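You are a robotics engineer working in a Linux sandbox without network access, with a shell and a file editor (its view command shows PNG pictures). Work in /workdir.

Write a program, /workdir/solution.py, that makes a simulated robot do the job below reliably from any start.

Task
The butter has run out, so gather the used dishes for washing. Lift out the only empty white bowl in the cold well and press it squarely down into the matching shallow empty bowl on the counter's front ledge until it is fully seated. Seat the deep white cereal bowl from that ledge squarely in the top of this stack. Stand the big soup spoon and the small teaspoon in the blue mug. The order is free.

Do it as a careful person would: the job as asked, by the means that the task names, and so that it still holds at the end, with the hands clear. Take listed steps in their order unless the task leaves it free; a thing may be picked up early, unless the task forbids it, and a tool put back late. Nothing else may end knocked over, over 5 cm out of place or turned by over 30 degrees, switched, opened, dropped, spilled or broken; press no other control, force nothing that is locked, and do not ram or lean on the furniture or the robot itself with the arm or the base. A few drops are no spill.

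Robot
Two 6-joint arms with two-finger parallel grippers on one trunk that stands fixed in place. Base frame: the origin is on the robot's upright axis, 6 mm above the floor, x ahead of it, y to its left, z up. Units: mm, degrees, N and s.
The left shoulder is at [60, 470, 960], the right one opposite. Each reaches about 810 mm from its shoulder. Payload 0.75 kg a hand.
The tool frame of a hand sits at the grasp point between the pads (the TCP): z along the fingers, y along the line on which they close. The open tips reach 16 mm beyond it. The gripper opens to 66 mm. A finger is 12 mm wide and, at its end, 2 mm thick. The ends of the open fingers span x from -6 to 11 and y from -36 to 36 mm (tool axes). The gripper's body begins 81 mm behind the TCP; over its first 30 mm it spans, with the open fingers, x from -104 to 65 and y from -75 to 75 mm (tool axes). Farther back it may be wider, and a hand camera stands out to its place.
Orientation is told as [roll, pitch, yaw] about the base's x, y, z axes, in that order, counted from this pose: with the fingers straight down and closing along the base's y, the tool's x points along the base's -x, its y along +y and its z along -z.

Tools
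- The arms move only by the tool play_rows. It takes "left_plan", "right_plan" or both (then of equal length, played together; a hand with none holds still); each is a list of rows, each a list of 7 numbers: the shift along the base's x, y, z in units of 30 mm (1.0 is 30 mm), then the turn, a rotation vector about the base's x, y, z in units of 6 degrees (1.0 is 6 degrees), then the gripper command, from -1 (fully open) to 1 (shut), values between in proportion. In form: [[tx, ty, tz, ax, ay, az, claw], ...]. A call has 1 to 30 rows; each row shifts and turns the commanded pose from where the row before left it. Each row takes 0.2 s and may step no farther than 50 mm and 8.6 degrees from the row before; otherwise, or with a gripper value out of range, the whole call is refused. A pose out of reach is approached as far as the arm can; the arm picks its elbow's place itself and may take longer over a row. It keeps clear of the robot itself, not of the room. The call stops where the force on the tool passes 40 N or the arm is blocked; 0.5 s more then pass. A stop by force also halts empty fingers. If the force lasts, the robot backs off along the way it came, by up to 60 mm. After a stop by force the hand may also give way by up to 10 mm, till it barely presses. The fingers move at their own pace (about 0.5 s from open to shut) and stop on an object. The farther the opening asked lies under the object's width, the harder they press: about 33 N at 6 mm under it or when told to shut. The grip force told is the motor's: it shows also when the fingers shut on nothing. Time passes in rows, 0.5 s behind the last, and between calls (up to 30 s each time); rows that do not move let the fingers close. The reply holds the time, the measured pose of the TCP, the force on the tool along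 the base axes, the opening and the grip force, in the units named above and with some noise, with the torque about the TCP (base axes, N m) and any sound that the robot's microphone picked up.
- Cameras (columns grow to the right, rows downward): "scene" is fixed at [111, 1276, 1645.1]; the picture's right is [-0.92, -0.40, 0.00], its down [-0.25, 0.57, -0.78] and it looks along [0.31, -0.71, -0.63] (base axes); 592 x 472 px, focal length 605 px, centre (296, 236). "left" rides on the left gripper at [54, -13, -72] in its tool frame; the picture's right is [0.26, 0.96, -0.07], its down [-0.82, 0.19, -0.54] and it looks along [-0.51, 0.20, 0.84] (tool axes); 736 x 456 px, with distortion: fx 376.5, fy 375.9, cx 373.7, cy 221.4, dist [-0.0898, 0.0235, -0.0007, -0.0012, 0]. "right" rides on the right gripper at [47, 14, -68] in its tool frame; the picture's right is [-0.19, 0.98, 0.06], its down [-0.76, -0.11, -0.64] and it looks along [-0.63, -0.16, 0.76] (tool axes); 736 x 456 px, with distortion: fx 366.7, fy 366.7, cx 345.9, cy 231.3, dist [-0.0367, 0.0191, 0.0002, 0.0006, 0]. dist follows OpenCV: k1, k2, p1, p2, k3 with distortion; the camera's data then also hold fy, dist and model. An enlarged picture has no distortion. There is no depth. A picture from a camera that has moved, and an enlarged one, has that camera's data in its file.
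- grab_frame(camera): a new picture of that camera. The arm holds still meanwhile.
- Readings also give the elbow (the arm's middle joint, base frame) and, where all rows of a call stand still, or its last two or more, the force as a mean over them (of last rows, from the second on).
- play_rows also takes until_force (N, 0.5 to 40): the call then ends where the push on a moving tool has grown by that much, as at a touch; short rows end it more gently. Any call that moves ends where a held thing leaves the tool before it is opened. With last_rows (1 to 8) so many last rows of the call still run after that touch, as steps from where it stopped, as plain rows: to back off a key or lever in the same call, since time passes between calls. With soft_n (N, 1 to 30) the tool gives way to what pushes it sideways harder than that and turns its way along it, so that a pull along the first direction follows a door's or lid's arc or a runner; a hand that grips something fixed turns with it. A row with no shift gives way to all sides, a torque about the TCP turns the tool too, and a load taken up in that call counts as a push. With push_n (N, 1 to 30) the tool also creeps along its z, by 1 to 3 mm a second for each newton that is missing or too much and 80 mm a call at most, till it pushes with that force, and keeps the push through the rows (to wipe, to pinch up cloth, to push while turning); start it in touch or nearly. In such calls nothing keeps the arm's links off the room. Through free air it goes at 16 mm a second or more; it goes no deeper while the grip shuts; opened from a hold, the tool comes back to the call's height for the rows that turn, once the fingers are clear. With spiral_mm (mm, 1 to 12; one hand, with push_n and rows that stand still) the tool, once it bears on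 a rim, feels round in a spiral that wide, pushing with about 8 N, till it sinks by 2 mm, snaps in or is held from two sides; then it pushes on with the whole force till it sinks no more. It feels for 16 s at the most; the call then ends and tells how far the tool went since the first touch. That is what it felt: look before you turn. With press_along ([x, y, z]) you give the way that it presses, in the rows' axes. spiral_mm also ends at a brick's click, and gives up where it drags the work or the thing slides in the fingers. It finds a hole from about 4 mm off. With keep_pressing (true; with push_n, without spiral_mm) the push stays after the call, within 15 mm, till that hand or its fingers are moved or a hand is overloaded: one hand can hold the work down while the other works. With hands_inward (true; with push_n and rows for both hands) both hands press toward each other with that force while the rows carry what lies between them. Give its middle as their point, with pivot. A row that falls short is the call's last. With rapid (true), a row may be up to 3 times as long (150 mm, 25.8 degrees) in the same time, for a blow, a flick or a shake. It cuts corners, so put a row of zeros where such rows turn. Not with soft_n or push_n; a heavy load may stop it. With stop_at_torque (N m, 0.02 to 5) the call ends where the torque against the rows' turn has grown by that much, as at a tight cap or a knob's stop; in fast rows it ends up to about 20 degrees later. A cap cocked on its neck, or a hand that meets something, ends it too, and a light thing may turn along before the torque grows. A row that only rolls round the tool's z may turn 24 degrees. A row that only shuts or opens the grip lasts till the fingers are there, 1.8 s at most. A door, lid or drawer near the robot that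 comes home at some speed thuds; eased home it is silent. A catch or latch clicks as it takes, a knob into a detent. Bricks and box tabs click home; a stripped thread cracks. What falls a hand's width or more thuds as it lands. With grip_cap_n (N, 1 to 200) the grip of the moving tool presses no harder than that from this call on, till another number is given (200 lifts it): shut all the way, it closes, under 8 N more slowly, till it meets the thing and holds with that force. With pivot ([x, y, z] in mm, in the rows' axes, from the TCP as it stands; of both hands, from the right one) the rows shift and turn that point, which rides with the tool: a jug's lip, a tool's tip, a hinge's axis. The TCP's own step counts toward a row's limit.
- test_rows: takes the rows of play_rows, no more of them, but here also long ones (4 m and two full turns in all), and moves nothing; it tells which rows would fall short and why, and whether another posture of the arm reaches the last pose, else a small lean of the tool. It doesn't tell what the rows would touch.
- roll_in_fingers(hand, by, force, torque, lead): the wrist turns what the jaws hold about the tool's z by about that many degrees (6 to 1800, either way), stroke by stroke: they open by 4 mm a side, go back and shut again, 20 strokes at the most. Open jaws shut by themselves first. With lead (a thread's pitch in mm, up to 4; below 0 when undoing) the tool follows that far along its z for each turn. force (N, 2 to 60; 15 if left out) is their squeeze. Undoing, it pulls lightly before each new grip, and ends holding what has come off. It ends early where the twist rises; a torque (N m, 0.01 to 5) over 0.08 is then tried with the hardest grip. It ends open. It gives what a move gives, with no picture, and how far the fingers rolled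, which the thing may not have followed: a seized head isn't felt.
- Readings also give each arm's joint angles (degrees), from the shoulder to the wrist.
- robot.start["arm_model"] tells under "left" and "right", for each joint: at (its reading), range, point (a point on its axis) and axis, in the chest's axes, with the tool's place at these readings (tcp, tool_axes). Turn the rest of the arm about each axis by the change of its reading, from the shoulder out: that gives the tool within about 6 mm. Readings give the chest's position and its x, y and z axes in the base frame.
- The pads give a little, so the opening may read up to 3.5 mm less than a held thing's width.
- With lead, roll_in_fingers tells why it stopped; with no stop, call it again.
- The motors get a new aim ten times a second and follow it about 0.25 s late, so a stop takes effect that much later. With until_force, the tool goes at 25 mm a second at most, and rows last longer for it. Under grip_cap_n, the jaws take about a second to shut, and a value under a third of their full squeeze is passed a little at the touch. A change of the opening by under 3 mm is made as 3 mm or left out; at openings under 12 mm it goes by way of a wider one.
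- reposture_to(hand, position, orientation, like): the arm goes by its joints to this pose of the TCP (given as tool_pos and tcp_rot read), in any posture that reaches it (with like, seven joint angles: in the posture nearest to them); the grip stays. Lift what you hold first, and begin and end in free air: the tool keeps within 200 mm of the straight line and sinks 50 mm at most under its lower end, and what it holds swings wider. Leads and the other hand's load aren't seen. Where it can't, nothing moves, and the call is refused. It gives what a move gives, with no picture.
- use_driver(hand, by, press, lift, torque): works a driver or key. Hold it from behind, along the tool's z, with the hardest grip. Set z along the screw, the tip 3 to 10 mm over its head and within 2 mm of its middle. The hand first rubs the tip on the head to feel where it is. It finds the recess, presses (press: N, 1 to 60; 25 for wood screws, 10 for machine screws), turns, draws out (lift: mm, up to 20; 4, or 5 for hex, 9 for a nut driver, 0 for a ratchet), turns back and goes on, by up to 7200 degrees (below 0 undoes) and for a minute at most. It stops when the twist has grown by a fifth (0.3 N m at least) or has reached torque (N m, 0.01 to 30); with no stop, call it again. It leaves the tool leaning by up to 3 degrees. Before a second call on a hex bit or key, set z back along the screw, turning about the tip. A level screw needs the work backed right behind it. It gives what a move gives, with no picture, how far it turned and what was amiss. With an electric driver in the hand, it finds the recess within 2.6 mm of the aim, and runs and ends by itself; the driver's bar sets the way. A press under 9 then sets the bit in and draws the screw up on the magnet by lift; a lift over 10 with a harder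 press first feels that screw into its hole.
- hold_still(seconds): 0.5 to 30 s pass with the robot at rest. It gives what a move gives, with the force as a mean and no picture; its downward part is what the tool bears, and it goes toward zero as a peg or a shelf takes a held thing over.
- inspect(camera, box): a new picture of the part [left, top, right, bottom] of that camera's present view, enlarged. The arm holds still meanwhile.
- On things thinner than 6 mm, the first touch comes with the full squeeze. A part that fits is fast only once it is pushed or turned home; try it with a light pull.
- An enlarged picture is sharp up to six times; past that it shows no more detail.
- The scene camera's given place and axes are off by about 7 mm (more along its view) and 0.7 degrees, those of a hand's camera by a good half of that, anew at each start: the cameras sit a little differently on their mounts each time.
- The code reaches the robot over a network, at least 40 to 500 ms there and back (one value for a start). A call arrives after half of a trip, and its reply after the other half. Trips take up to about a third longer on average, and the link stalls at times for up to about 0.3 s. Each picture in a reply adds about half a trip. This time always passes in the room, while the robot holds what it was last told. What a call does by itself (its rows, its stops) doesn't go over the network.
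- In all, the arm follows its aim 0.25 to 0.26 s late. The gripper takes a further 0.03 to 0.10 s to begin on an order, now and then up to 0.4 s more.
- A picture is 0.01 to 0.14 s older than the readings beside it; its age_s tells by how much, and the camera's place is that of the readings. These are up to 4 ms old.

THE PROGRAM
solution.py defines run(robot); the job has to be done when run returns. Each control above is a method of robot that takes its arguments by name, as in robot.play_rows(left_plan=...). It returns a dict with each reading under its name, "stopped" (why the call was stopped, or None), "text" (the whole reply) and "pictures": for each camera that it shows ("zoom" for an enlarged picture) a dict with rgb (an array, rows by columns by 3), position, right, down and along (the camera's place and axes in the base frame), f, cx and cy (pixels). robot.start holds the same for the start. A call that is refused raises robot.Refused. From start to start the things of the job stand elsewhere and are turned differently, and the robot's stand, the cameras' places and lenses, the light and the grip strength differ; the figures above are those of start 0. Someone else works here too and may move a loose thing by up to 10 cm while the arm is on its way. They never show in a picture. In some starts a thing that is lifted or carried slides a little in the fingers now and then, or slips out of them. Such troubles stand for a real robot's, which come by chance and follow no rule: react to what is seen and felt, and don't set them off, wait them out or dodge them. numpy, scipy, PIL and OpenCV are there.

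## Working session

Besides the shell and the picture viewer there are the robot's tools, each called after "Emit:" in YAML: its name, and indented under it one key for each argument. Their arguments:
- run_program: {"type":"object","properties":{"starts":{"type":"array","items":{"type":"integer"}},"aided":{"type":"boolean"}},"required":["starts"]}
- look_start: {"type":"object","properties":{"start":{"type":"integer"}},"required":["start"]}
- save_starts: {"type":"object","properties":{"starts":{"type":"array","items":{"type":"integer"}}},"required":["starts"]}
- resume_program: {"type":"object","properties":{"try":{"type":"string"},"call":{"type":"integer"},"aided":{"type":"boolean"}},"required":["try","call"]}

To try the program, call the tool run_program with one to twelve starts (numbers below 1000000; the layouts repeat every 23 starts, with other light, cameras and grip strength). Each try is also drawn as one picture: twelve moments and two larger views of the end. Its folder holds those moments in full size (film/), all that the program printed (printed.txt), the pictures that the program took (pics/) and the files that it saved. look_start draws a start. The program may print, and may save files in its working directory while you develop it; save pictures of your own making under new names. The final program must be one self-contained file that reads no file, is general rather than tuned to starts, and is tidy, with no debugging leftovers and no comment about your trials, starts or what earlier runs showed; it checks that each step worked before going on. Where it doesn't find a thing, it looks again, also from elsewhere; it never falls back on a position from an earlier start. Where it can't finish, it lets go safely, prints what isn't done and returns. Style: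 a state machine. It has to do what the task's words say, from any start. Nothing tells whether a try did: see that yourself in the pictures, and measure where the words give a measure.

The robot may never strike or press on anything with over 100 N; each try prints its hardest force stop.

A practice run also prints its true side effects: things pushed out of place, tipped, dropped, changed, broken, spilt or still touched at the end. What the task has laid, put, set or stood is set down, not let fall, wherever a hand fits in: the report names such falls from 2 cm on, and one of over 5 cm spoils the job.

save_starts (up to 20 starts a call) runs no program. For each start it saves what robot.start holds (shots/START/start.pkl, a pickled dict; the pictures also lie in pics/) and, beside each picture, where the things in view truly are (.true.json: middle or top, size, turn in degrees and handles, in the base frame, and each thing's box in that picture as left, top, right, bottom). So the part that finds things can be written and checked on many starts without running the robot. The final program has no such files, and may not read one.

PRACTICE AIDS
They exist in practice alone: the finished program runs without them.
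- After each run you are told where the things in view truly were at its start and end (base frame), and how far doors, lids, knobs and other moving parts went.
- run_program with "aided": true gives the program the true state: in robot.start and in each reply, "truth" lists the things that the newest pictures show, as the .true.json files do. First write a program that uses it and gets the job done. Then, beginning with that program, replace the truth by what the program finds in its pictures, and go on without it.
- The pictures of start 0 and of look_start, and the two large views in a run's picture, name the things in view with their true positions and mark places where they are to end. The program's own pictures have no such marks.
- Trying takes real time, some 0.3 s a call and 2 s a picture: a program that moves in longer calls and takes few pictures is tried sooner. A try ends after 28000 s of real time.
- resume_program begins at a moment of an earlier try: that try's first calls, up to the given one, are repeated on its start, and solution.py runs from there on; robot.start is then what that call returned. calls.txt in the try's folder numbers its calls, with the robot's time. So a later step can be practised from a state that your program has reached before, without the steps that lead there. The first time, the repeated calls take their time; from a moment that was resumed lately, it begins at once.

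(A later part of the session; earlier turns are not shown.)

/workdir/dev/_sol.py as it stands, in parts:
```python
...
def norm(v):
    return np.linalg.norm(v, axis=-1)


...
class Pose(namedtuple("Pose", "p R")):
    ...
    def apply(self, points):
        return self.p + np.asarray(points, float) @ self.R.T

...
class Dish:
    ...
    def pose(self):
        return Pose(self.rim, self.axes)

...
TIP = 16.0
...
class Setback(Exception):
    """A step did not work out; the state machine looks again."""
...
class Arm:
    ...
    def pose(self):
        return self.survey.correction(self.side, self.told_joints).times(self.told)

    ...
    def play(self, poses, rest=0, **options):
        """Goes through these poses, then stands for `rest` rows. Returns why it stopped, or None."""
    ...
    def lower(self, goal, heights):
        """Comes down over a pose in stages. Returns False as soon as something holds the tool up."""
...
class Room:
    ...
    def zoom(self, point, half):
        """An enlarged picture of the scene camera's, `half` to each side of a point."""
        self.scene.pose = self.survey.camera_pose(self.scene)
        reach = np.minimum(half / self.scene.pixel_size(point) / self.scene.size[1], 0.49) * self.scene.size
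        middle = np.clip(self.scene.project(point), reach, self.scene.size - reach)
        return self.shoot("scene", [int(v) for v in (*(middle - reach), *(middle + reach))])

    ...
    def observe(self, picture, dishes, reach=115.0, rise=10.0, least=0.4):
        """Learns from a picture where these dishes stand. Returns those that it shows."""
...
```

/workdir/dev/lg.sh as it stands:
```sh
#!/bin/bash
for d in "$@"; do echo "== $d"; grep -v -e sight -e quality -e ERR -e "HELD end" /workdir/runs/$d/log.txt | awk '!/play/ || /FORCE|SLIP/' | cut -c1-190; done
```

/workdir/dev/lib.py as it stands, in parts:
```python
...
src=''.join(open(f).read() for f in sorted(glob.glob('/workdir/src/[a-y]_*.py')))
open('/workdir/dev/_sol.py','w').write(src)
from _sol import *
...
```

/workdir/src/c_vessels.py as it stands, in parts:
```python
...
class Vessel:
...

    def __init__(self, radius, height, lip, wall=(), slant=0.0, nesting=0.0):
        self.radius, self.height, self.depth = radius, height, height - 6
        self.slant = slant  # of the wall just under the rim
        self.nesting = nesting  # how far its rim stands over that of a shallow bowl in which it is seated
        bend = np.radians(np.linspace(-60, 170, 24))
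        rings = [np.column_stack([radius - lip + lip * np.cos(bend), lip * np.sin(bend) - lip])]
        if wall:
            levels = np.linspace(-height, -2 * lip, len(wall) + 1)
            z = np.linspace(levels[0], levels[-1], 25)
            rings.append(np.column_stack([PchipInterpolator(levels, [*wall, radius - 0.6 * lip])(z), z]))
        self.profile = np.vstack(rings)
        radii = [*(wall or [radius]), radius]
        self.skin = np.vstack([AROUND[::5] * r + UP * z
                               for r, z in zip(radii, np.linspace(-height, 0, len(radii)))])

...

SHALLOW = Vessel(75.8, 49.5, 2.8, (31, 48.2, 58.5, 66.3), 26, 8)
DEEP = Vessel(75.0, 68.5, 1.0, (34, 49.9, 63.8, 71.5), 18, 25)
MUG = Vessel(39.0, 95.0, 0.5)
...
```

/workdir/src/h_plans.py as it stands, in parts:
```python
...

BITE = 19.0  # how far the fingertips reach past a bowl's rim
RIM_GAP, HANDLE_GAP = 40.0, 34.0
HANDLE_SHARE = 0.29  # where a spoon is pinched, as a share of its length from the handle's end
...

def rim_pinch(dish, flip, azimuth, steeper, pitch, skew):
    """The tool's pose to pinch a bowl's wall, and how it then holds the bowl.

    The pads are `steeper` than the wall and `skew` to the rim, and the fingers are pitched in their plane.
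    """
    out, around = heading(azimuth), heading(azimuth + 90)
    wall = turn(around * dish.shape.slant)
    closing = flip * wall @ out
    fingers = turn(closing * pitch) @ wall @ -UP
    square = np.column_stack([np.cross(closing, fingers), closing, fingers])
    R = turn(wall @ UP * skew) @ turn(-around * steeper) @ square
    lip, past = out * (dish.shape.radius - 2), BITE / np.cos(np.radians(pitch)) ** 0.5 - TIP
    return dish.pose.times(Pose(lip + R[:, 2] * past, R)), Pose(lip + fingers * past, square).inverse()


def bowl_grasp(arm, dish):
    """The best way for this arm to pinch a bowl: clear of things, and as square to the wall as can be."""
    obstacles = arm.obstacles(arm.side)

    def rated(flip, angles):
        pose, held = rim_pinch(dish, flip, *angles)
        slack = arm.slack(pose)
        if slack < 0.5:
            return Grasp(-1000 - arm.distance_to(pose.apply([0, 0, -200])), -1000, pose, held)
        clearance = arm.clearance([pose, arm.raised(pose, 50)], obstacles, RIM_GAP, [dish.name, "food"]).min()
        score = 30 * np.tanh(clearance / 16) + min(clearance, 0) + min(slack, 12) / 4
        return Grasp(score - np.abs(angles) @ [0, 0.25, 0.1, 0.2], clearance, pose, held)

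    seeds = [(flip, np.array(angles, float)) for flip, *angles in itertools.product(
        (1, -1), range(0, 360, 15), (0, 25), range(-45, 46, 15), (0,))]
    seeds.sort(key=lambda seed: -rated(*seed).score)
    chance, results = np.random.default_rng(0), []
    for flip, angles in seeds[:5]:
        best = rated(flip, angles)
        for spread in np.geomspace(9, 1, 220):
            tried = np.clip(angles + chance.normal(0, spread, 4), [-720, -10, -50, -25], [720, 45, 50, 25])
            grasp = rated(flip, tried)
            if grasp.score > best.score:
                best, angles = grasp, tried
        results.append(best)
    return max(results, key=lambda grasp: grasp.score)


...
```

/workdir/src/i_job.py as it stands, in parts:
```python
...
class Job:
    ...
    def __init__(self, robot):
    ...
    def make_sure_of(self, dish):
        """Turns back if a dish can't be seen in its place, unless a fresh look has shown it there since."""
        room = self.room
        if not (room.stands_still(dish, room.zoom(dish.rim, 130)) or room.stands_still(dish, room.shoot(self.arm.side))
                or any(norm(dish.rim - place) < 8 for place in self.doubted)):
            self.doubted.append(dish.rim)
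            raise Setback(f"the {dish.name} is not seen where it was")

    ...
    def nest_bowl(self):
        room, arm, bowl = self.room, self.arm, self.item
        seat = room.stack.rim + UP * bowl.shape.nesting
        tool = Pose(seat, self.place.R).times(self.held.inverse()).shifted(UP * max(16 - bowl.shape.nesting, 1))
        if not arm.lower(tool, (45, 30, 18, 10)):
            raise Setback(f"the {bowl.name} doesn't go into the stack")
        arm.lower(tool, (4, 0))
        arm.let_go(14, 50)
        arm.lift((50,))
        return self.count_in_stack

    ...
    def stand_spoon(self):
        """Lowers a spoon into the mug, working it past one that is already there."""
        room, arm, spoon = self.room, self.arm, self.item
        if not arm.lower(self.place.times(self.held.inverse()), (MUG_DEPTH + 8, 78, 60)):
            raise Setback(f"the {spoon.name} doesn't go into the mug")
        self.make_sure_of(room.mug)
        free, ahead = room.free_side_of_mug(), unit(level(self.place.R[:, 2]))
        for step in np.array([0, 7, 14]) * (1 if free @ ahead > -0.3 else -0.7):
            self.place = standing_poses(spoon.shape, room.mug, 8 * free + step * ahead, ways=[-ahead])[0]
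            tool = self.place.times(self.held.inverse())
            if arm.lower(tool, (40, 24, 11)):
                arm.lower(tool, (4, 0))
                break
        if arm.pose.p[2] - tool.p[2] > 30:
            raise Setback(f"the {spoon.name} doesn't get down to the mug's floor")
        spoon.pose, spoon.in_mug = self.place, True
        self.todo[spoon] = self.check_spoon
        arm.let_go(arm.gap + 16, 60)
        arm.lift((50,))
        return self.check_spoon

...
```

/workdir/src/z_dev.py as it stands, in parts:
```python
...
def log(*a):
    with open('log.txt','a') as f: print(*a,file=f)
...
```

View /workdir/view/a.png

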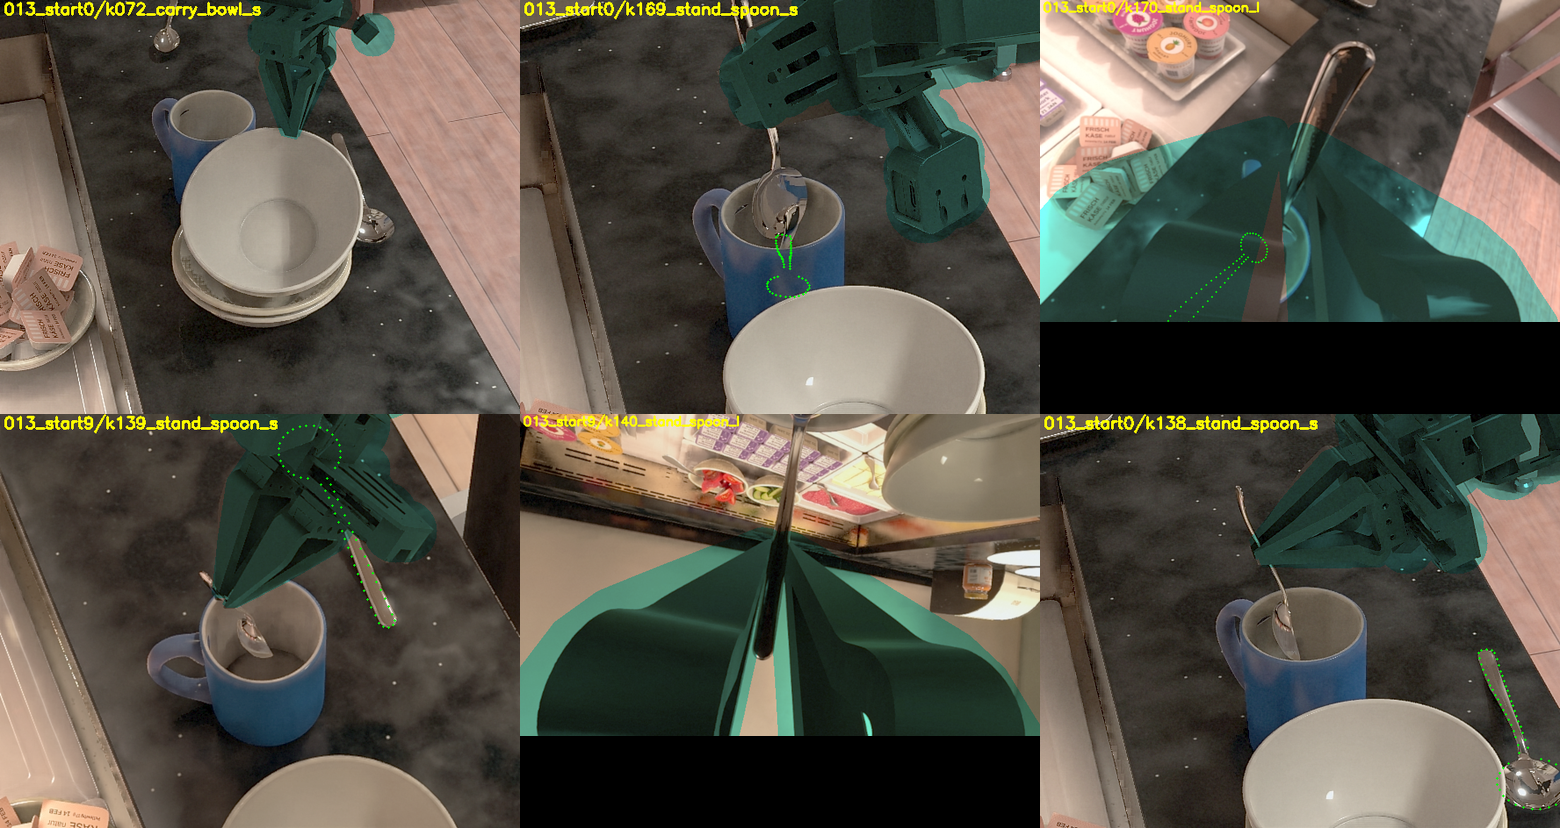

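```bash
cd /workdir && dev/lg.sh 013_start3 | grep -v "HELD pic"; for f in runs/0{08,09,10,11,12,13}_*/log.txt; do awk -v f=$f '/^STATE/{s=$2" "$3} /TRUE (mug|spare)/{print f, s, $0}' $f; done | awk '{l=$0; sub(/.*moved \[/,"",l); split(l,a," "); if ((a[1]+0)^2+(a[2]+0)^2>300 && (a[1]+0)^2+(a[2]+0)^2<40000) print}' | cut -c1-170
```

```text
== 013_start3
STATE look_round  call 0 t 0 cpu 0
  food [array([0., 0.]), array([ -14.8, -164.6])] wall 101
STATE find_bowl butter bowl call 18 t 31.2 cpu 5
  GRASP left 32 clear 32 [612.5 441.6 804.9] fingers [ 0.  -0.4 -0.9] q [  5.3  52.9  59.5 -25.1  71.8  12.3] turns [-0.  -0.2] relay None
STATE take_bowl butter bowl call 20 t 36.4 cpu 6
  still scene True 0.99 0.86 [ 0.3 -0.   0.6]
STATE carry_bowl butter bowl call 33 t 55.5 cpu 7
  TRUE butter bowl [357.0, 314.0, 984.0] moved [-259.  -53.  203.] yaw -87.0 tilt 3 z [954.0, 1014.0]
  held_bowl (array([ 4.8,  3.6, -3.6]), np.float64(3.7)) stack seen True
STATE nest_bowl butter bowl call 36 t 61.0 cpu 7
STATE square_bowl butter bowl call 45 t 73.8 cpu 7
  TRUE butter bowl [363.0, 317.0, 925.0] moved [  6.   3. -59.] yaw -86.0 tilt 2 z [897.0, 953.0]
  TRUE spare bowl [364.0, 315.0, 915.0] moved [0. 4. 0.] yaw 91.0 tilt 0 z [890.0, 940.0]
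  top tilt [ 0.5 -1.9] true 2
STATE press_bowl butter bowl call 47 t 76.1 cpu 7
  pressed 18 at 0.4
  TRUE butter bowl [365.0, 316.0, 924.0] moved [ 2. -1. -1.] yaw -88.0 tilt 1 z [898.0, 951.0]
  top tilt [-0.4 -0.5] true 1
STATE find_bowl cereal bowl call 55 t 92.6 cpu 8
  GRASP left 33 clear 45 [506.4 525.5 959. ] fingers [-0.3  0.  -1. ] q [  5.5  32.9  63.7   4.1 101.1  94.7] turns [0. 0.] relay None
STATE take_bowl cereal bowl call 57 t 95.3 cpu 10
  TRUE cereal bowl [432.0, 587.0, 924.0] moved [-4. 61.  0.] yaw 101.0 tilt 0 z [890.0, 958.0]
  still scene False 0.47 0.30 [ 0.8  2.  -0.3]
  TRUE cereal bowl [431.0, 609.0, 924.0] moved [-1. 22.  0.] yaw 101.0 tilt 0 z [890.0, 958.0]
  still left False 0.41 0.38 [-0.4 -0.6  1.3]
SETBACK Setback('the cereal bowl is not seen where it was')
STATE recover cereal bowl call 63 t 105.5 cpu 10
STATE find_bowl cereal bowl call 64 t 108.0 cpu 10
  GRASP left 33 clear 44 [501.5 607.3 958.3] fingers [-0.3  0.  -1. ] q [ 14.6  35.4  59.5   6.9 102.3 104. ] turns [0. 0.] relay None
STATE take_bowl cereal bowl call 66 t 112.1 cpu 13
  still scene True 0.88 0.36 [-0.5  0.6  0.4]
STATE carry_bowl cereal bowl call 77 t 130.2 cpu 13
  TRUE cereal bowl [369.0, 314.0, 999.0] moved [ -62. -295.   75.] yaw -3.0 tilt 1 z [963.0, 1036.0]
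  held_bowl (array([ 4.3, -0.4, -0.8]), np.float64(1.1)) stack seen True
STATE nest_bowl cereal bowl call 80 t 136.1 cpu 13
STATE square_bowl cereal bowl call 89 t 148.2 cpu 14
  TRUE cereal bowl [364.0, 315.0, 939.0] moved [ -5.   1. -60.] yaw -4.0 tilt 0 z [905.0, 974.0]
  top tilt [-1.3 -0.5] true 0
STATE press_bowl cereal bowl call 91 t 154.1 cpu 14
  pressed 18 at 1.6
  top tilt [-1.3 -0.3] true 0
STATE find_spoon teaspoon call 99 t 170.8 cpu 15
  spoons teaspoon err [0.  1.4 3.1] yaw 0.9
  spoons soup spoon err [-2.9  1.4  2.2] yaw 0.9
  spoons teaspoon err [ 1.3 -0.4  4.3] yaw 0.3
  GRASP left 40 clear 16 [350.7 152.7 911.6] fingers [ 0.2  0.  -1. ] q [-43.9  21.2  91.2  -7.7  71.5 113.1] turns [ 0. -0.] relay None
STATE take_spoon teaspoon call 103 t 187.7 cpu 28
  handle True teaspoon err [1.3 1.6 4.3] yaw 0.3
STATE carry_spoon teaspoon call 114 t 205.8 cpu 28
  TRUE teaspoon [477.0, 131.0, 1074.0] moved [146. -12. 177.] yaw 165.0 tilt 78 z [1004.0, 1144.0]
STATE stand_spoon teaspoon call 117 t 212.0 cpu 28
  TRUE teaspoon [477.0, 132.0, 1026.0] moved [  0.   1. -48.] yaw 165.0 tilt 78 z [956.0, 1095.0]
  still scene False 0.43 0.81 [-1.2 -0.6  0.2]
  still left False None
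SETBACK Setback('the blue mug is not seen where it was')
STATE recover teaspoon call 122 t 215.2 cpu 28
STATE find_spoon teaspoon call 131 t 234.8 cpu 28
  TRUE teaspoon [330.0, 145.0, 897.0] moved [-147.   13. -129.] yaw -155.0 tilt 0 z [890.0, 904.0]
  spoons teaspoon err [0.7 1.4 4.5] yaw 0.7
  spoons teaspoon err [0.8 0.1 5.1] yaw 0.0
  GRASP left 39 clear 15 [350.4 154.4 912.4] fingers [ 0.2  0.  -1. ] q [-43.7  21.1  91.5  -7.6  71.5 113.4] turns [-0.  0.] relay None
STATE take_spoon teaspoon call 134 t 244.0 cpu 34
  handle True teaspoon err [0.8 2.  5.1] yaw 0.0
STATE carry_spoon teaspoon call 145 t 262.4 cpu 34
  TRUE teaspoon [478.0, 135.0, 1074.0] moved [148. -10. 177.] yaw 164.0 tilt 79 z [1005.0, 1144.0]
STATE stand_spoon teaspoon call 148 t 268.5 cpu 35
  TRUE teaspoon [477.0, 131.0, 1023.0] moved [ -1.  -4. -51.] yaw 163.0 tilt 78 z [953.0, 1093.0]
  still scene False 0.44 0.81 [-1.  -0.7  0.2]
  still left False None
STATE check_spoon teaspoon call 161 t 284.1 cpu 35
  TRUE teaspoon [484.0, 131.0, 963.0] moved [  7.   0. -60.] yaw 166.0 tilt 72 z [895.0, 1032.0]
  in mug left False teaspoon err [-5.6  1.4  8.8] yaw 2.0
  in mug left True teaspoon err [1.8 0.6 2.5] yaw 5.4
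STATE find_spoon soup spoon call 166 t 295.9 cpu 36
  spoons soup spoon err [1.  1.8 4.3] yaw 0.2
  GRASP left 40 clear 75 [ 321.7 -101.3  911.7] fingers [-0.3  0.  -0.9] q [-68.2  50.4  41.6   9.7  70.5 154.3] turns [-0.  0.] relay [338.3  15.3 895.3]
STATE take_spoon soup spoon call 168 t 300.5 cpu 39
  handle True soup spoon err [1.  2.6 4.3] yaw 0.2
STATE shift_spoon soup spoon call 180 t 323.3 cpu 40
STATE find_spoon soup spoon call 187 t 335.9 cpu 40
  TRUE soup spoon [340.0, 16.0, 900.0] moved [  9. 124.   0.] yaw 134.0 tilt 13 z [885.0, 914.0]
  spoons soup spoon err [0.3 2.1 3.8] yaw 2.1
  GRASP left 55 clear 29 [358.8  -5.1 910.9] fingers [ 0.  0. -1.] q [-58.3  49.   42.1   1.8  89.7 164.5] turns [-0. -0.] relay None
STATE take_spoon soup spoon call 189 t 342.6 cpu 42
  handle True soup spoon err [0.3 3.2 3.8] yaw 2.1
  STOPPED stopped in row 3 (left hand): the held thing left the tool; the commanded pose is now the measured one
     play 200 l 3  at [362.2  -2.7 949. ] err [ 0.3  0.4 -5.1] [ 0.8  0.4 -0.3] F [ 2.8 -7.2  2.5] bend 24 gap 0.0 SLIP
SETBACK Setback('the left hand has lost its hold')
STATE recover soup spoon call 200 t 363.6 cpu 42
STATE find_spoon soup spoon call 202 t 367.1 cpu 42
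  TRUE soup spoon [350.0, 14.0, 900.0] moved [10. -2.  0.] yaw 135.0 tilt 0 z [890.0, 909.0]
  spoons soup spoon err [-0.4  1.3  3.8] yaw 0.9
  spoons soup spoon err [1.4 1.7 4.1] yaw -0.3
  GRASP left 48 clear 25 [367.9  -6.4 911.2] fingers [ 0.  0. -1.] q [-57.6  51.4  37.6   1.9  91.9 166.5] turns [ 0. -0.] relay None
STATE take_spoon soup spoon call 205 t 378.1 cpu 48
  handle True soup spoon err [1.4 2.7 4.1] yaw -0.3
STATE carry_spoon soup spoon call 216 t 398.5 cpu 48
  TRUE soup spoon [474.0, 155.0, 1095.0] moved [124. 141. 195.] yaw -143.0 tilt 76 z [1007.0, 1184.0]
STATE stand_spoon soup spoon call 219 t 405.6 cpu 48
  TRUE soup spoon [474.0, 156.0, 1046.0] moved [  0.   1. -49.] yaw -147.0 tilt 76 z [958.0, 1134.0]
  still scene False 0.40 0.92 [-1.1 -0.5  0.2]
  still left False None
STATE check_spoon soup spoon call 232 t 420.5 cpu 48
  TRUE soup spoon [480.0, 159.0, 975.0] moved [  6.   3. -71.] yaw -145.0 tilt 63 z [891.0, 1058.0]
  TRUE teaspoon [479.0, 120.0, 964.0] moved [ -5. -11.   1.] yaw 127.0 tilt 77 z [893.0, 1035.0]
  in mug left True soup spoon err [-11.4  -1.1   2.8] yaw 5.2
STATE finish soup spoon call 234 t 426.2 cpu 49
runs/012_start9/log.txt find_spoon soup   TRUE mug [475.0, 189.0, 933.0] moved [ -62. -118.  -17.] yaw -68.0 tilt 89 z [872.0, 994.0]awk: fatal: cannot open file `runs/008_*/log.txt' for reading: No such file or directory
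```

```bash
cd /workdir && grep -h -B1 -e "held_bowl" runs/01[0-3]*/log.txt | grep held_bowl | cut -c1-80 | awk '{printf "%s | ", $0; if (NR%2==0) print ""}' | sed 's/held_bowl//g; s/array//g; s/np.float64//g; s/stack seen//g'; echo; grep -B7 SLIP runs/012_start22/log.txt runs/012_start4/log.txt runs/013_start3/log.txt -h | cut -c1-170
```

```text
   (([-1.7,  2.9,  5.7]), (8.2))  True |    None  True | 
   (([ 0.1, -0.7, -0.1]), (6.5))  True |    (([ 0.7, -0.4, -2.1]), (4.6))  True | 
   (([-2.3,  2.1,  3.9]), (2.2))  True |    (([ 6.5, -0.1, -0.6]), (2.8))  True | 
   (([-4. ,  1.7,  0.5]), (3.0))  True |    (([-2.9,  0.7,  1.6]), (0.8))  True | 
   (([-2.6,  6.2,  1.5]), (7.0))  True |    (([3.9, 1.3, 0.8]), (4.4))  True | 
   (([-1.4,  2.7,  4.2]), (7.5))  True |    (([-0.7, -0.7,  0.9]), (1.6))  False | 
   (([2.6, 0.8, 1.7]), (3.0))  True |    (([ 7.1, -9.2, 36. ]), (23.4))  True | 
   (([-6.7,  1.6,  0.8]), (0.7))  True |    (([2.5, 1.1, 0.3]), (1.2))  False | 
   (([ 4.8,  3.6, -3.6]), (3.7))  True |    (([ 4.3, -0.4, -0.8]), (1.1))  True | 
   (([-2.3,  2.2,  3.5]), (4.3))  True |    (([ 0.8, -0.5,  1.4]), (1.5))  True | 

     play 71 l 2  at [567.1 455.5 980.4] err [ 0.3 -0.9 -6.9] [ 0.1  0.5 -0.1] F [29.3  3.2  5.4] bend 33 gap 39.8 
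     play 72 l 1  at [566.8 455.1 970.2] err [-0.  -1.3 -3.2] [ 0.   0.7 -0.2] F [31.3  2.5  4.4] bend 35 gap 39.8 
     play 73 l 1  at [567.  456.4 966.9] err [ 0.1  0.  -0.4] [-0.   0.1 -0.3] F [30.8  2.8  4.8] bend 37 gap 39.8 
     play 74 l 0  at [566.7 456.7 967.3] err   F [19.1  0.8  1. ] bend 37 gap 4.1 
     play 75 l 3  at [567.  457.4 991.5] err [ 0.3  0.8 -0.8] [0.3 0.  0.4] F [-29.2  -3.4 -11.3] bend 31 gap 4.1 
     play 76 l 3  at [ 566.6  456.3 1017.5] err [-0.1 -0.4  0.2] [-0.2 -0.2  0.1] F [-31.2  -4.1 -13.5] bend 24 gap 4.1 
STATE carry_bowl cereal bowl call 76 t 119.8 cpu 11
     play 77 l 11  at [ 540.6  357.6 1063.3] err [23.  82.5  1.2] [  1.3  -0.3 -13.7] F [4.4 0.3 2.4] bend 34 gap 0.0 SLIP
SETBACK Slip('the left hand has lost its hold')
STATE recover cereal bowl call 77 t 122.7 cpu 11
     play 78 l 6  at [ 570.3  457.7 1005.7] err [ 3.5  1.3 -6.7] [0.5 1.  0.1] F [-29.4  -4.   -9. ] bend 21 gap 0.0 SLIP
--
  handle True soup spoon err [-4.9 -2.5  5.3] yaw -0.3
     play 170 r 1  at [367.6  90.6 958.6] err [0.7 0.2 0.1] [ 0.2 -0.1  0.3] F [ 0.5 -0.4  5.6] bend 15 gap 33.9 
     play 171 r 1  at [366.   90.9 935.1] err [ -1.    0.5 -10.4] [-0.9  0.4  0.1] F [20.6 32.5  2.4] bend 19 gap 33.9 
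     play 172 r 1  at [365.9  90.2 941.1] err [-1.  -0.2  1.6] [ 0.1 -0.2  0. ] F [19.7 32.9  4. ] bend 22 gap 33.9 
     play 173 r 0 {'push_n': 3, 'press_along': [0, 0, -1]} at [365.3  89.8 931. ] err   F [14.6 24.8  8.1] bend 29 gap 33.7 
     play 174 r 0  at [363.5  90.4 930.6] err   F [ 0.4  1.1 -0.4] bend 29 gap 6.9 
     play 175 r 2  at [364.6  89.6 951.7] err [ 1.1 -0.8  1.1] [-0.  -0.2 -0.3] F [-16.2 -26.5  -5.5] bend 25 gap 8.3 
     play 176 r 2  at [364.8  90.  954. ] err [  1.3  -0.4 -21.6] [-0.  -0.2 -0.3] F [3.  5.7 2.2] bend 24 gap 0.0 SLIP
SETBACK Slip('the right hand has lost its hold')
STATE recover soup spoon call 176 t 314.4 cpu 49
     play 177 r 2  at [366.5  90.9 985.6] err [-0.9  0.6  7.1] [ 0.7 -0.5  0.4] F [-15.3 -23.7  -6.3] bend 15 gap 0.0 SLIP
--
     play 194 l 1  at [358.2  -4.4 931.1] err [ 0.2  1.4 -4.9] [0.8 0.4 0. ] F [ 18.5 -30.4   4.5] bend 25 gap 33.9 
     play 195 l 1  at [359.5  -6.5 923.2] err [ 1.4 -0.6  0.2] [-0.1 -0.1  0. ] F [ 19.4 -30.8   3.4] bend 28 gap 33.9 
     play 196 l 1  at [357.7  -5.6 917.2] err [-0.3  0.3  0.2] [-0.1 -0.1  0.1] F [ 18.7 -29.5   3.6] bend 30 gap 33.9 
     play 197 l 0 {'push_n': 3, 'press_along': [0, 0, -1]} at [357.9  -5.4 909.1] err   F [ 13.1 -20.8  10. ] bend 34 gap 34.3 
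     play 198 l 0  at [361.8  -3.1 909.1] err   F [ 14.7 -20.1   9.4] bend 35 gap 8.0 
     play 199 l 2  at [356.7  -4.9 923.1] err [-5.1 -1.8 -6. ] [ 0.1  0.4 -0.5] F [-9.7 15.3 -6.8] bend 32 gap 8.0 
  STOPPED stopped in row 3 (left hand): the held thing left the tool; the commanded pose is now the measured one
     play 200 l 3  at [362.2  -2.7 949. ] err [ 0.3  0.4 -5.1] [ 0.8  0.4 -0.3] F [ 2.8 -7.2  2.5] bend 24 gap 0.0 SLIP
```

```bash
cd /workdir && cat > /tmp/e.py <<'EOF'
import sys; sys.path.insert(0,'/workdir/dev'); from ed import *
sub('c_vessels.py','def __init__(self, radius, height, lip, wall=(), slant=0.0, nesting=0.0):','def __init__(self, radius, height, lip, wall=(), slant=0.0, bite=0.0, nesting=0.0):')
sub('c_vessels.py','''        self.nesting = nesting''','''        self.bite = bite  # how far the fingertips should reach past the rim
        self.nesting = nesting''')
sub('c_vessels.py','66.3), 26, 8)','66.3), 27, 24, 8)')
sub('c_vessels.py','71.5), 18, 25)','71.5), 19, 28, 25)')
sub('h_plans.py','''BITE = 19.0  # how far the fingertips reach past a bowl's rim
''','')
sub('h_plans.py','def rim_pinch(dish, flip, azimuth, steeper, pitch, skew):','def rim_pinch(dish, flip, azimuth, steeper, pitch, skew, short):')
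sub('h_plans.py','''    The pads are `steeper` than the wall and `skew` to the rim, and the fingers are pitched in their plane.
''','''    The pads are `steeper` than the wall, `skew` to the rim and `short` of the full bite,
    and the fingers are pitched in their own plane.
''')
sub('h_plans.py','''    lip, past = out * (dish.shape.radius - 2), BITE / np.cos(np.radians(pitch)) ** 0.5 - TIP
''','''    lip = out * (dish.shape.radius - 2)
    past = (dish.shape.bite - short) / np.cos(np.radians(pitch)) ** 0.5 - TIP
''')
sub('h_plans.py','[0, 0.25, 0.1, 0.2]','[0, 0.25, 0.1, 0.2, 0.6]')
sub('h_plans.py','range(-45, 46, 15), (0,))]','range(-45, 46, 15), (0,), (3,))]')
sub('h_plans.py','np.clip(angles + chance.normal(0, spread, 4), [-720, -10, -50, -25], [720, 45, 50, 25])','np.clip(angles + chance.normal(0, spread, 5), [-720, -10, -50, -25, 0], [720, 45, 50, 25, 5])')
sub('h_plans.py','np.geomspace(9, 1, 220)','np.geomspace(9, 1, 260)')
sub('i_job.py','''        if not arm.lower(tool, (45, 30, 18, 10)):
''','''        above = arm.pose.apply(self.held.p)[2] - seat[2]
        if not arm.lower(tool, [height for height in (45, 30, 18) if height < above] + [10]):
''')
sub('i_job.py','''        self.make_sure_of(room.mug)
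''','''        rim = room.mug.rim
        room.observe(room.zoom(rim, 170), [room.mug])
        if norm(room.mug.rim - rim) > 15:
            raise Setback("the mug has been moved")
''')
EOF
python /tmp/e.py && ./build.sh; cat > dev/brief.sh <<'EOF'
#!/bin/bash
for d in "$@"; do echo "== $d"; grep -e SETBACK -e "GRASP" -e held_bowl -e "top tilt" -e pressed -e eased -e FALLEN -e AGAIN -e "in mug" -e SLIP -e "TRUE mug" -e "TRUE spare" -e "still" -e SOUND -e "HELD pic .*bowl" -e "l 0  at.*gap [1-9]\.[0-9] " -e "r 0  at.*gap [1-9]\.[0-9] " /workdir/runs/$d/log.txt | sed -E 's/ +play.*gap/ gap/; s/ fingers.*turns/ turns/; s/array|np.float64|relay None//g; s/err \[[^]]*\] in tool//; s/ +/ /g' | cut -c1-110 | awk '/GRASP|SETBACK/{printf "\n"} {printf "%s;", $0} END{print ""}'; done
EOF
chmod +x dev/brief.sh
```

```text
1939 solution.py
```

Emit:
run_program:
  starts: [7,8,10,11,12,14]
  aided: true

```text
start 7: the program ran to its end; ended at 343 s after 187 calls; force stops 0; side effects: none; picture: runs/014_start7/film.png
truly, at the start (base frame, mm): butter bowl middle [617.0, -295.0, 798.0], turned -94.0 degrees; spare bowl top [460.0, -340.0, 913.0], turned -15.0 degrees; cereal bowl middle [455.0, -135.0, 941.0], turned -128.0 degrees; butter bowl top [617.0, -295.0, 779.0], turned -94.0 degrees; soup spoon middle [256.0, -448.0, 917.0], turned 93.0 degrees; teaspoon middle [352.0, -819.0, 914.0], turned 141.0 degrees; mug middle [418.0, -534.0, 955.0], turned -74.0 degrees; side plate middle [443.0, 364.0, 948.0], turned -156.0 degrees; side plate middle [444.0, 364.0, 942.0], turned -161.0 degrees; side plate middle [443.0, 364.0, 936.0], turned -150.0 degrees; side plate middle [444.0, 364.0, 930.0], turned -149.0 degrees; spare bowl middle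 [460.0, -340.0, 932.0], turned -15.0 degrees; side plate middle [444.0, 364.0, 924.0], turned -155.0 degrees; side plate middle [443.0, 364.0, 917.0], turned -169.0 degrees; fridge thermostat middle [216.0, -611.0, 797.0], turned to -25.0 degrees (shut -75.0, open 75.0); foil lid middle [561.0, -489.0, 835.0], its own corners [[532.0, -491.0, 837.0], [568.0, -518.0, 844.0], [589.0, -487.0, 833.0], [554.0, -462.0, 827.0]], 100% lying open
truly, at the end (base frame, mm): butter bowl middle [455.0, -334.0, 941.0], turned 85.0 degrees; spare bowl top [455.0, -334.0, 913.0], turned -15.0 degrees; cereal bowl middle [456.0, -334.0, 956.0], turned -137.0 degrees; butter bowl top [455.0, -334.0, 922.0], turned 85.0 degrees; soup spoon middle [427.0, -551.0, 999.0], turned 126.0 degrees; teaspoon middle [422.0, -490.0, 982.0], turned -109.0 degrees; mug middle [418.0, -534.0, 955.0], turned -74.0 degrees; side plate middle [443.0, 364.0, 948.0], turned -156.0 degrees; side plate middle [444.0, 364.0, 942.0], turned -161.0 degrees; side plate middle [443.0, 364.0, 936.0], turned -150.0 degrees; side plate middle [444.0, 364.0, 930.0], turned -149.0 degrees; side plate middle [444.0, 364.0, 924.0], turned -155.0 degrees; spare bowl middle [455.0, -334.0, 932.0], turned -15.0 degrees; side plate middle [443.0, 364.0, 917.0], turned -169.0 degrees; foil lid middle [561.0, -489.0, 835.0], its own corners [[532.0, -492.0, 837.0], [568.0, -518.0, 844.0], [589.0, -486.0, 833.0], [554.0, -462.0, 827.0]], 100% lying open; foil lid middle [583.0, -448.0, 839.0], its own corners [[559.0, -447.0, 824.0], [573.0, -465.0, 863.0], [608.0, -449.0, 854.0], [592.0, -432.0, 817.0]], 65% lying open
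truly, parts that move: fridge thermostat turns from -75 (shut) to 75 (open) degrees: -25 at the start, -25 to -25 on the way, -25 at the end; plate cupboard drawer slides from 0 (shut) to 475 (open) mm: 0 at the start, 0 to 0 on the way, 0 at the end; kitchen scale tare button slides from 0 (shut) to 2 (open) mm: -0 at the start, -0 to -0 on the way, -0 at the end; fridge switch turns from -10 (shut) to 10 (open) degrees: 10 at the start, 10 to 10 on the way, 10 at the end
All done.

start 8: the program ran to its end; ended at 397 s after 228 calls; force stops 3, the hardest at 40 N; side effects: none; picture: runs/014_start8/film.png
truly, at the start (base frame, mm): butter bowl middle [707.0, 335.0, 781.0], turned -89.0 degrees; spare bowl top [506.0, 290.0, 896.0], turned -90.0 degrees; cereal bowl middle [536.0, 475.0, 924.0], turned -101.0 degrees; butter bowl top [707.0, 335.0, 762.0], turned -89.0 degrees; soup spoon middle [517.0, -136.0, 899.0], turned 76.0 degrees; teaspoon middle [379.0, 11.0, 897.0], turned -81.0 degrees; spare bowl middle [506.0, 290.0, 915.0], turned -90.0 degrees; fridge thermostat middle [310.0, 20.0, 780.0], turned to -25.0 degrees (shut -75.0, open 75.0); fridge switch middle [323.0, 104.0, 783.0], turned to 10.0 degrees (shut -10.0, open 10.0); mug middle [539.0, 134.0, 937.0], turned -105.0 degrees; cold well thermostat middle [344.0, 539.0, 780.0], turned to -25.0 degrees (shut -75.0, open 75.0); cooling switch middle [357.0, 623.0, 783.0], turned to 10.0 degrees (shut -10.0, open 10.0)
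truly, at the end (base frame, mm): butter bowl middle [496.0, 293.0, 924.0], turned -25.0 degrees; spare bowl top [496.0, 293.0, 896.0], turned -87.0 degrees; cereal bowl middle [496.0, 292.0, 940.0], turned -116.0 degrees; butter bowl top [496.0, 293.0, 905.0], turned -25.0 degrees; soup spoon middle [546.0, 118.0, 976.0], turned 111.0 degrees; mug top [544.0, 151.0, 897.0], turned -105.0 degrees; teaspoon middle [569.0, 157.0, 964.0], turned 175.0 degrees; spare bowl middle [496.0, 293.0, 915.0], turned -87.0 degrees; glass cupboard drawer middle [498.0, -518.0, 770.0], slid to 0.0 (shut 0.0, open 475.0)
truly, parts that move: fridge thermostat turns from -75 (shut) to 75 (open) degrees: -25 at the start, -25 to -25 on the way, -25 at the end; fridge switch turns from -10 (shut) to 10 (open) degrees: 10 at the start, 10 to 10 on the way, 10 at the end; cold well thermostat turns from -75 (shut) to 75 (open) degrees: -25 at the start, -25 to -25 on the way, -25 at the end; cooling switch turns from -10 (shut) to 10 (open) degrees: 10 at the start, 10 to 10 on the way, 10 at the end; glass cupboard drawer slides from 0 (shut) to 475 (open) mm: 0 at the start, 0 to 0 on the way, 0 at the end
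Setback: the butter bowl sits askew
All done.

start 10: the program ran to its end; ended at 678 s after 253 calls; force stops 0; side effects: none; picture: runs/014_start10/film.png
truly, at the start (base frame, mm): butter bowl middle [611.0, -325.0, 789.0], turned -96.0 degrees; spare bowl top [402.0, -354.0, 904.0], turned -99.0 degrees; cereal bowl middle [423.0, -171.0, 932.0], turned -127.0 degrees; butter bowl top [611.0, -325.0, 770.0], turned -96.0 degrees; soup spoon middle [416.0, -847.0, 907.0], turned 90.0 degrees; mug top [332.0, -558.0, 905.0], turned -150.0 degrees; teaspoon middle [312.0, -413.0, 905.0], turned -80.0 degrees; mug middle [317.0, -567.0, 945.0], turned -150.0 degrees; spare bowl middle [402.0, -354.0, 923.0], turned -99.0 degrees; side plate middle [374.0, 311.0, 939.0], turned -41.0 degrees; side plate middle [374.0, 311.0, 932.0], turned -46.0 degrees; side plate middle [374.0, 311.0, 926.0], turned -34.0 degrees; side plate middle [374.0, 311.0, 920.0], turned -34.0 degrees; side plate middle [374.0, 311.0, 914.0], turned -40.0 degrees; side plate middle [374.0, 311.0, 908.0], turned -54.0 degrees; foil lid middle [559.0, -514.0, 825.0], its own corners [[530.0, -517.0, 827.0], [566.0, -543.0, 834.0], [587.0, -511.0, 823.0], [551.0, -487.0, 817.0]], 100% lying open
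truly, at the end (base frame, mm): butter bowl middle [396.0, -349.0, 931.0], turned -36.0 degrees; spare bowl top [396.0, -349.0, 904.0], turned -96.0 degrees; cereal bowl middle [397.0, -348.0, 947.0], turned -158.0 degrees; butter bowl top [396.0, -349.0, 912.0], turned -36.0 degrees; soup spoon middle [347.0, -540.0, 976.0], turned -130.0 degrees; mug top [332.0, -558.0, 905.0], turned -150.0 degrees; teaspoon middle [307.0, -395.0, 905.0], turned -77.0 degrees; mug middle [317.0, -567.0, 945.0], turned -150.0 degrees; spare bowl middle [396.0, -349.0, 923.0], turned -96.0 degrees; side plate middle [374.0, 311.0, 939.0], turned -41.0 degrees; side plate middle [374.0, 311.0, 932.0], turned -46.0 degrees; side plate middle [374.0, 311.0, 926.0], turned -34.0 degrees; side plate middle [374.0, 311.0, 920.0], turned -34.0 degrees; side plate middle [374.0, 311.0, 914.0], turned -40.0 degrees; side plate middle [374.0, 311.0, 908.0], turned -54.0 degrees; foil lid middle [559.0, -514.0, 825.0], its own corners [[530.0, -517.0, 827.0], [567.0, -543.0, 834.0], [587.0, -511.0, 823.0], [551.0, -487.0, 817.0]], 100% lying open
truly, parts that move: fridge thermostat turns from -75 (shut) to 75 (open) degrees: -25 at the start, -25 to -25 on the way, -25 at the end; fridge switch turns from -10 (shut) to 10 (open) degrees: 10 at the start, 10 to 10 on the way, 10 at the end; kitchen scale tare button slides from 0 (shut) to 2 (open) mm: -0 at the start, -0 to -0 on the way, -0 at the end
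Setback: the cereal bowl is not seen where it was
Setback: the right hand has lost its hold
Setback: the teaspoon is not found
Setback: the teaspoon is not found
Setback: the teaspoon is not found
Not done: teaspoon

start 11: the program ran to its end; ended at 439 s after 231 calls; force stops 0; side effects: none; picture: runs/014_start11/film.png
truly, at the start (base frame, mm): butter bowl middle [622.0, 350.0, 798.0], turned -89.0 degrees; spare bowl top [448.0, 286.0, 913.0], turned -176.0 degrees; cereal bowl middle [455.0, 481.0, 941.0], turned 119.0 degrees; butter bowl top [622.0, 350.0, 779.0], turned -89.0 degrees; soup spoon middle [478.0, -44.0, 916.0], turned 21.0 degrees; teaspoon middle [391.0, 80.0, 914.0], turned -176.0 degrees; spare bowl middle [448.0, 286.0, 932.0], turned -176.0 degrees; mug middle [522.0, 110.0, 954.0], turned 76.0 degrees; kitchen scale tare button middle [625.0, -441.0, 926.0], slid to -0.0 (shut 0.0, open 2.0); foil lid middle [612.0, 226.0, 832.0], its own corners [[590.0, 243.0, 826.0], [600.0, 199.0, 823.0], [634.0, 209.0, 839.0], [623.0, 251.0, 841.0]], 100% lying open; serving fork middle [583.0, 494.0, 790.0], turned -101.0 degrees; cream cheese portion middle [615.0, 227.0, 825.0], turned -75.0 degrees; foil lid middle [616.0, 196.0, 838.0], its own corners [[592.0, 192.0, 823.0], [609.0, 177.0, 862.0], [640.0, 199.0, 853.0], [622.0, 213.0, 816.0]], 64% lying open
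truly, at the end (base frame, mm): butter bowl middle [441.0, 291.0, 941.0], turned -55.0 degrees; spare bowl top [441.0, 293.0, 913.0], turned -175.0 degrees; cereal bowl middle [441.0, 292.0, 956.0], turned -144.0 degrees; butter bowl top [441.0, 290.0, 922.0], turned -55.0 degrees; soup spoon middle [531.0, 60.0, 996.0], turned 133.0 degrees; mug top [518.0, 93.0, 914.0], turned 73.0 degrees; teaspoon middle [539.0, 110.0, 980.0], turned -120.0 degrees; spare bowl middle [441.0, 293.0, 932.0], turned -175.0 degrees; kitchen scale tare button middle [625.0, -441.0, 926.0], slid to -0.0 (shut 0.0, open 2.0)
truly, parts that move: kitchen scale tare button slides from 0 (shut) to 2 (open) mm: -0 at the start, -0 to -0 on the way, -0 at the end; fridge thermostat turns from -75 (shut) to 75 (open) degrees: -25 at the start, -25 to -25 on the way, -25 at the end; fridge switch turns from -10 (shut) to 10 (open) degrees: 10 at the start, 10 to 10 on the way, 10 at the end
Setback: the right hand has lost its hold
All done.

start 12: the program ran to its end; ended at 594 s after 245 calls; force stops 0; side effects: none; picture: runs/014_start12/film.png
truly, at the start (base frame, mm): butter bowl middle [619.0, 333.0, 788.0], turned -86.0 degrees; spare bowl top [450.0, 312.0, 903.0], turned -90.0 degrees; cereal bowl middle [437.0, 481.0, 931.0], turned -95.0 degrees; butter bowl top [619.0, 333.0, 769.0], turned -86.0 degrees; soup spoon middle [302.0, 6.0, 906.0], turned 71.0 degrees; mug top [443.0, 130.0, 904.0], turned 54.0 degrees; teaspoon middle [339.0, -176.0, 904.0], turned 31.0 degrees; spare bowl middle [450.0, 312.0, 922.0], turned -90.0 degrees; mug middle [454.0, 145.0, 945.0], turned 54.0 degrees; kitchen scale tare button middle [489.0, -378.0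, 916.0], slid to -0.0 (shut 0.0, open 2.0); kitchen scale middle [591.0, -372.0, 906.0], turned -119.0 degrees; foil lid middle [602.0, 213.0, 823.0], its own corners [[581.0, 232.0, 816.0], [587.0, 188.0, 813.0], [622.0, 194.0, 829.0], [615.0, 237.0, 832.0]], 100% lying open; cream cheese portion middle [605.0, 214.0, 815.0], turned -81.0 degrees; serving fork middle [599.0, 483.0, 781.0], turned -107.0 degrees; foil lid middle [603.0, 183.0, 829.0], its own corners [[578.0, 182.0, 813.0], [594.0, 166.0, 853.0], [627.0, 184.0, 844.0], [611.0, 200.0, 806.0]], 64% lying open; cream cheese portion middle [605.0, 177.0, 824.0], turned -43.0 degrees
truly, at the end (base frame, mm): butter bowl middle [450.0, 318.0, 930.0], turned -10.0 degrees; spare bowl top [450.0, 318.0, 903.0], turned -90.0 degrees; cereal bowl middle [450.0, 318.0, 946.0], turned -33.0 degrees; butter bowl top [450.0, 318.0, 912.0], turned -10.0 degrees; soup spoon middle [469.0, 148.0, 981.0], turned -137.0 degrees; mug top [442.0, 135.0, 904.0], turned 56.0 degrees; teaspoon middle [445.0, 163.0, 971.0], turned -78.0 degrees; kitchen scale tare button middle [489.0, -378.0, 916.0], slid to -0.0 (shut 0.0, open 2.0); spare bowl middle [450.0, 318.0, 922.0], turned -90.0 degrees; kitchen scale middle [591.0, -372.0, 906.0], turned -119.0 degrees; mug middle [452.0, 150.0, 945.0], turned 56.0 degrees; mug middle [586.0, -748.0, 945.0], turned -110.0 degrees
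truly, parts that move: kitchen scale tare button slides from 0 (shut) to 2 (open) mm: -0 at the start, -0 to -0 on the way, -0 at the end; glass cupboard drawer slides from 0 (shut) to 475 (open) mm: 0 at the start, 0 to 0 on the way, 0 at the end; fridge thermostat turns from -75 (shut) to 75 (open) degrees: -25 at the start, -25 to -25 on the way, -25 at the end
Setback: the teaspoon is not seen in the mug
Setback: the teaspoon is not seen in the mug
Not done: teaspoon

start 14: the program ran to its end; ended at 321 s after 180 calls; force stops 0; side effects: none; picture: runs/014_start14/film.png
truly, at the start (base frame, mm): butter bowl middle [636.0, 407.0, 794.0], turned -88.0 degrees; spare bowl top [474.0, 359.0, 909.0], turned 179.0 degrees; cereal bowl middle [437.0, 520.0, 937.0], turned -83.0 degrees; butter bowl top [636.0, 407.0, 775.0], turned -88.0 degrees; soup spoon middle [347.0, 143.0, 912.0], turned -113.0 degrees; teaspoon middle [478.0, -105.0, 910.0], turned -49.0 degrees; spare bowl middle [474.0, 359.0, 928.0], turned 179.0 degrees; cold well thermostat middle [251.0, 563.0, 793.0], turned to -25.0 degrees (shut -75.0, open 75.0); mug middle [477.0, 112.0, 950.0], turned -74.0 degrees; cooling switch middle [254.0, 648.0, 795.0], turned to 10.0 degrees (shut -10.0, open 10.0); kitchen scale tare button middle [575.0, -253.0, 922.0], slid to -0.0 (shut 0.0, open 2.0); glass cupboard drawer middle [528.0, -469.0, 782.0], slid to 0.0 (shut 0.0, open 475.0)
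truly, at the end (base frame, mm): butter bowl middle [467.0, 360.0, 936.0], turned -20.0 degrees; spare bowl top [467.0, 360.0, 909.0], turned 180.0 degrees; cereal bowl middle [468.0, 360.0, 952.0], turned -24.0 degrees; butter bowl top [467.0, 360.0, 917.0], turned -20.0 degrees; soup spoon middle [503.0, 119.0, 988.0], turned 171.0 degrees; mug top [472.0, 129.0, 910.0], turned -74.0 degrees; teaspoon middle [498.0, 144.0, 978.0], turned -152.0 degrees; spare bowl middle [467.0, 360.0, 928.0], turned 180.0 degrees; kitchen scale tare button middle [575.0, -253.0, 922.0], slid to -0.0 (shut 0.0, open 2.0); glass cupboard drawer middle [528.0, -469.0, 782.0], slid to 0.0 (shut 0.0, open 475.0); mug middle [477.0, 112.0, 950.0], turned -74.0 degrees
truly, parts that move: cold well thermostat turns from -75 (shut) to 75 (open) degrees: -25 at the start, -25 to -25 on the way, -25 at the end; cooling switch turns from -10 (shut) to 10 (open) degrees: 10 at the start, 10 to 10 on the way, 10 at the end; kitchen scale tare button slides from 0 (shut) to 2 (open) mm: -0 at the start, -0 to -0 on the way, -0 at the end; glass cupboard drawer slides from 0 (shut) to 475 (open) mm: 0 at the start, 0 to 0 on the way, 0 at the end
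Setback: the butter bowl sits askew
All done.
```

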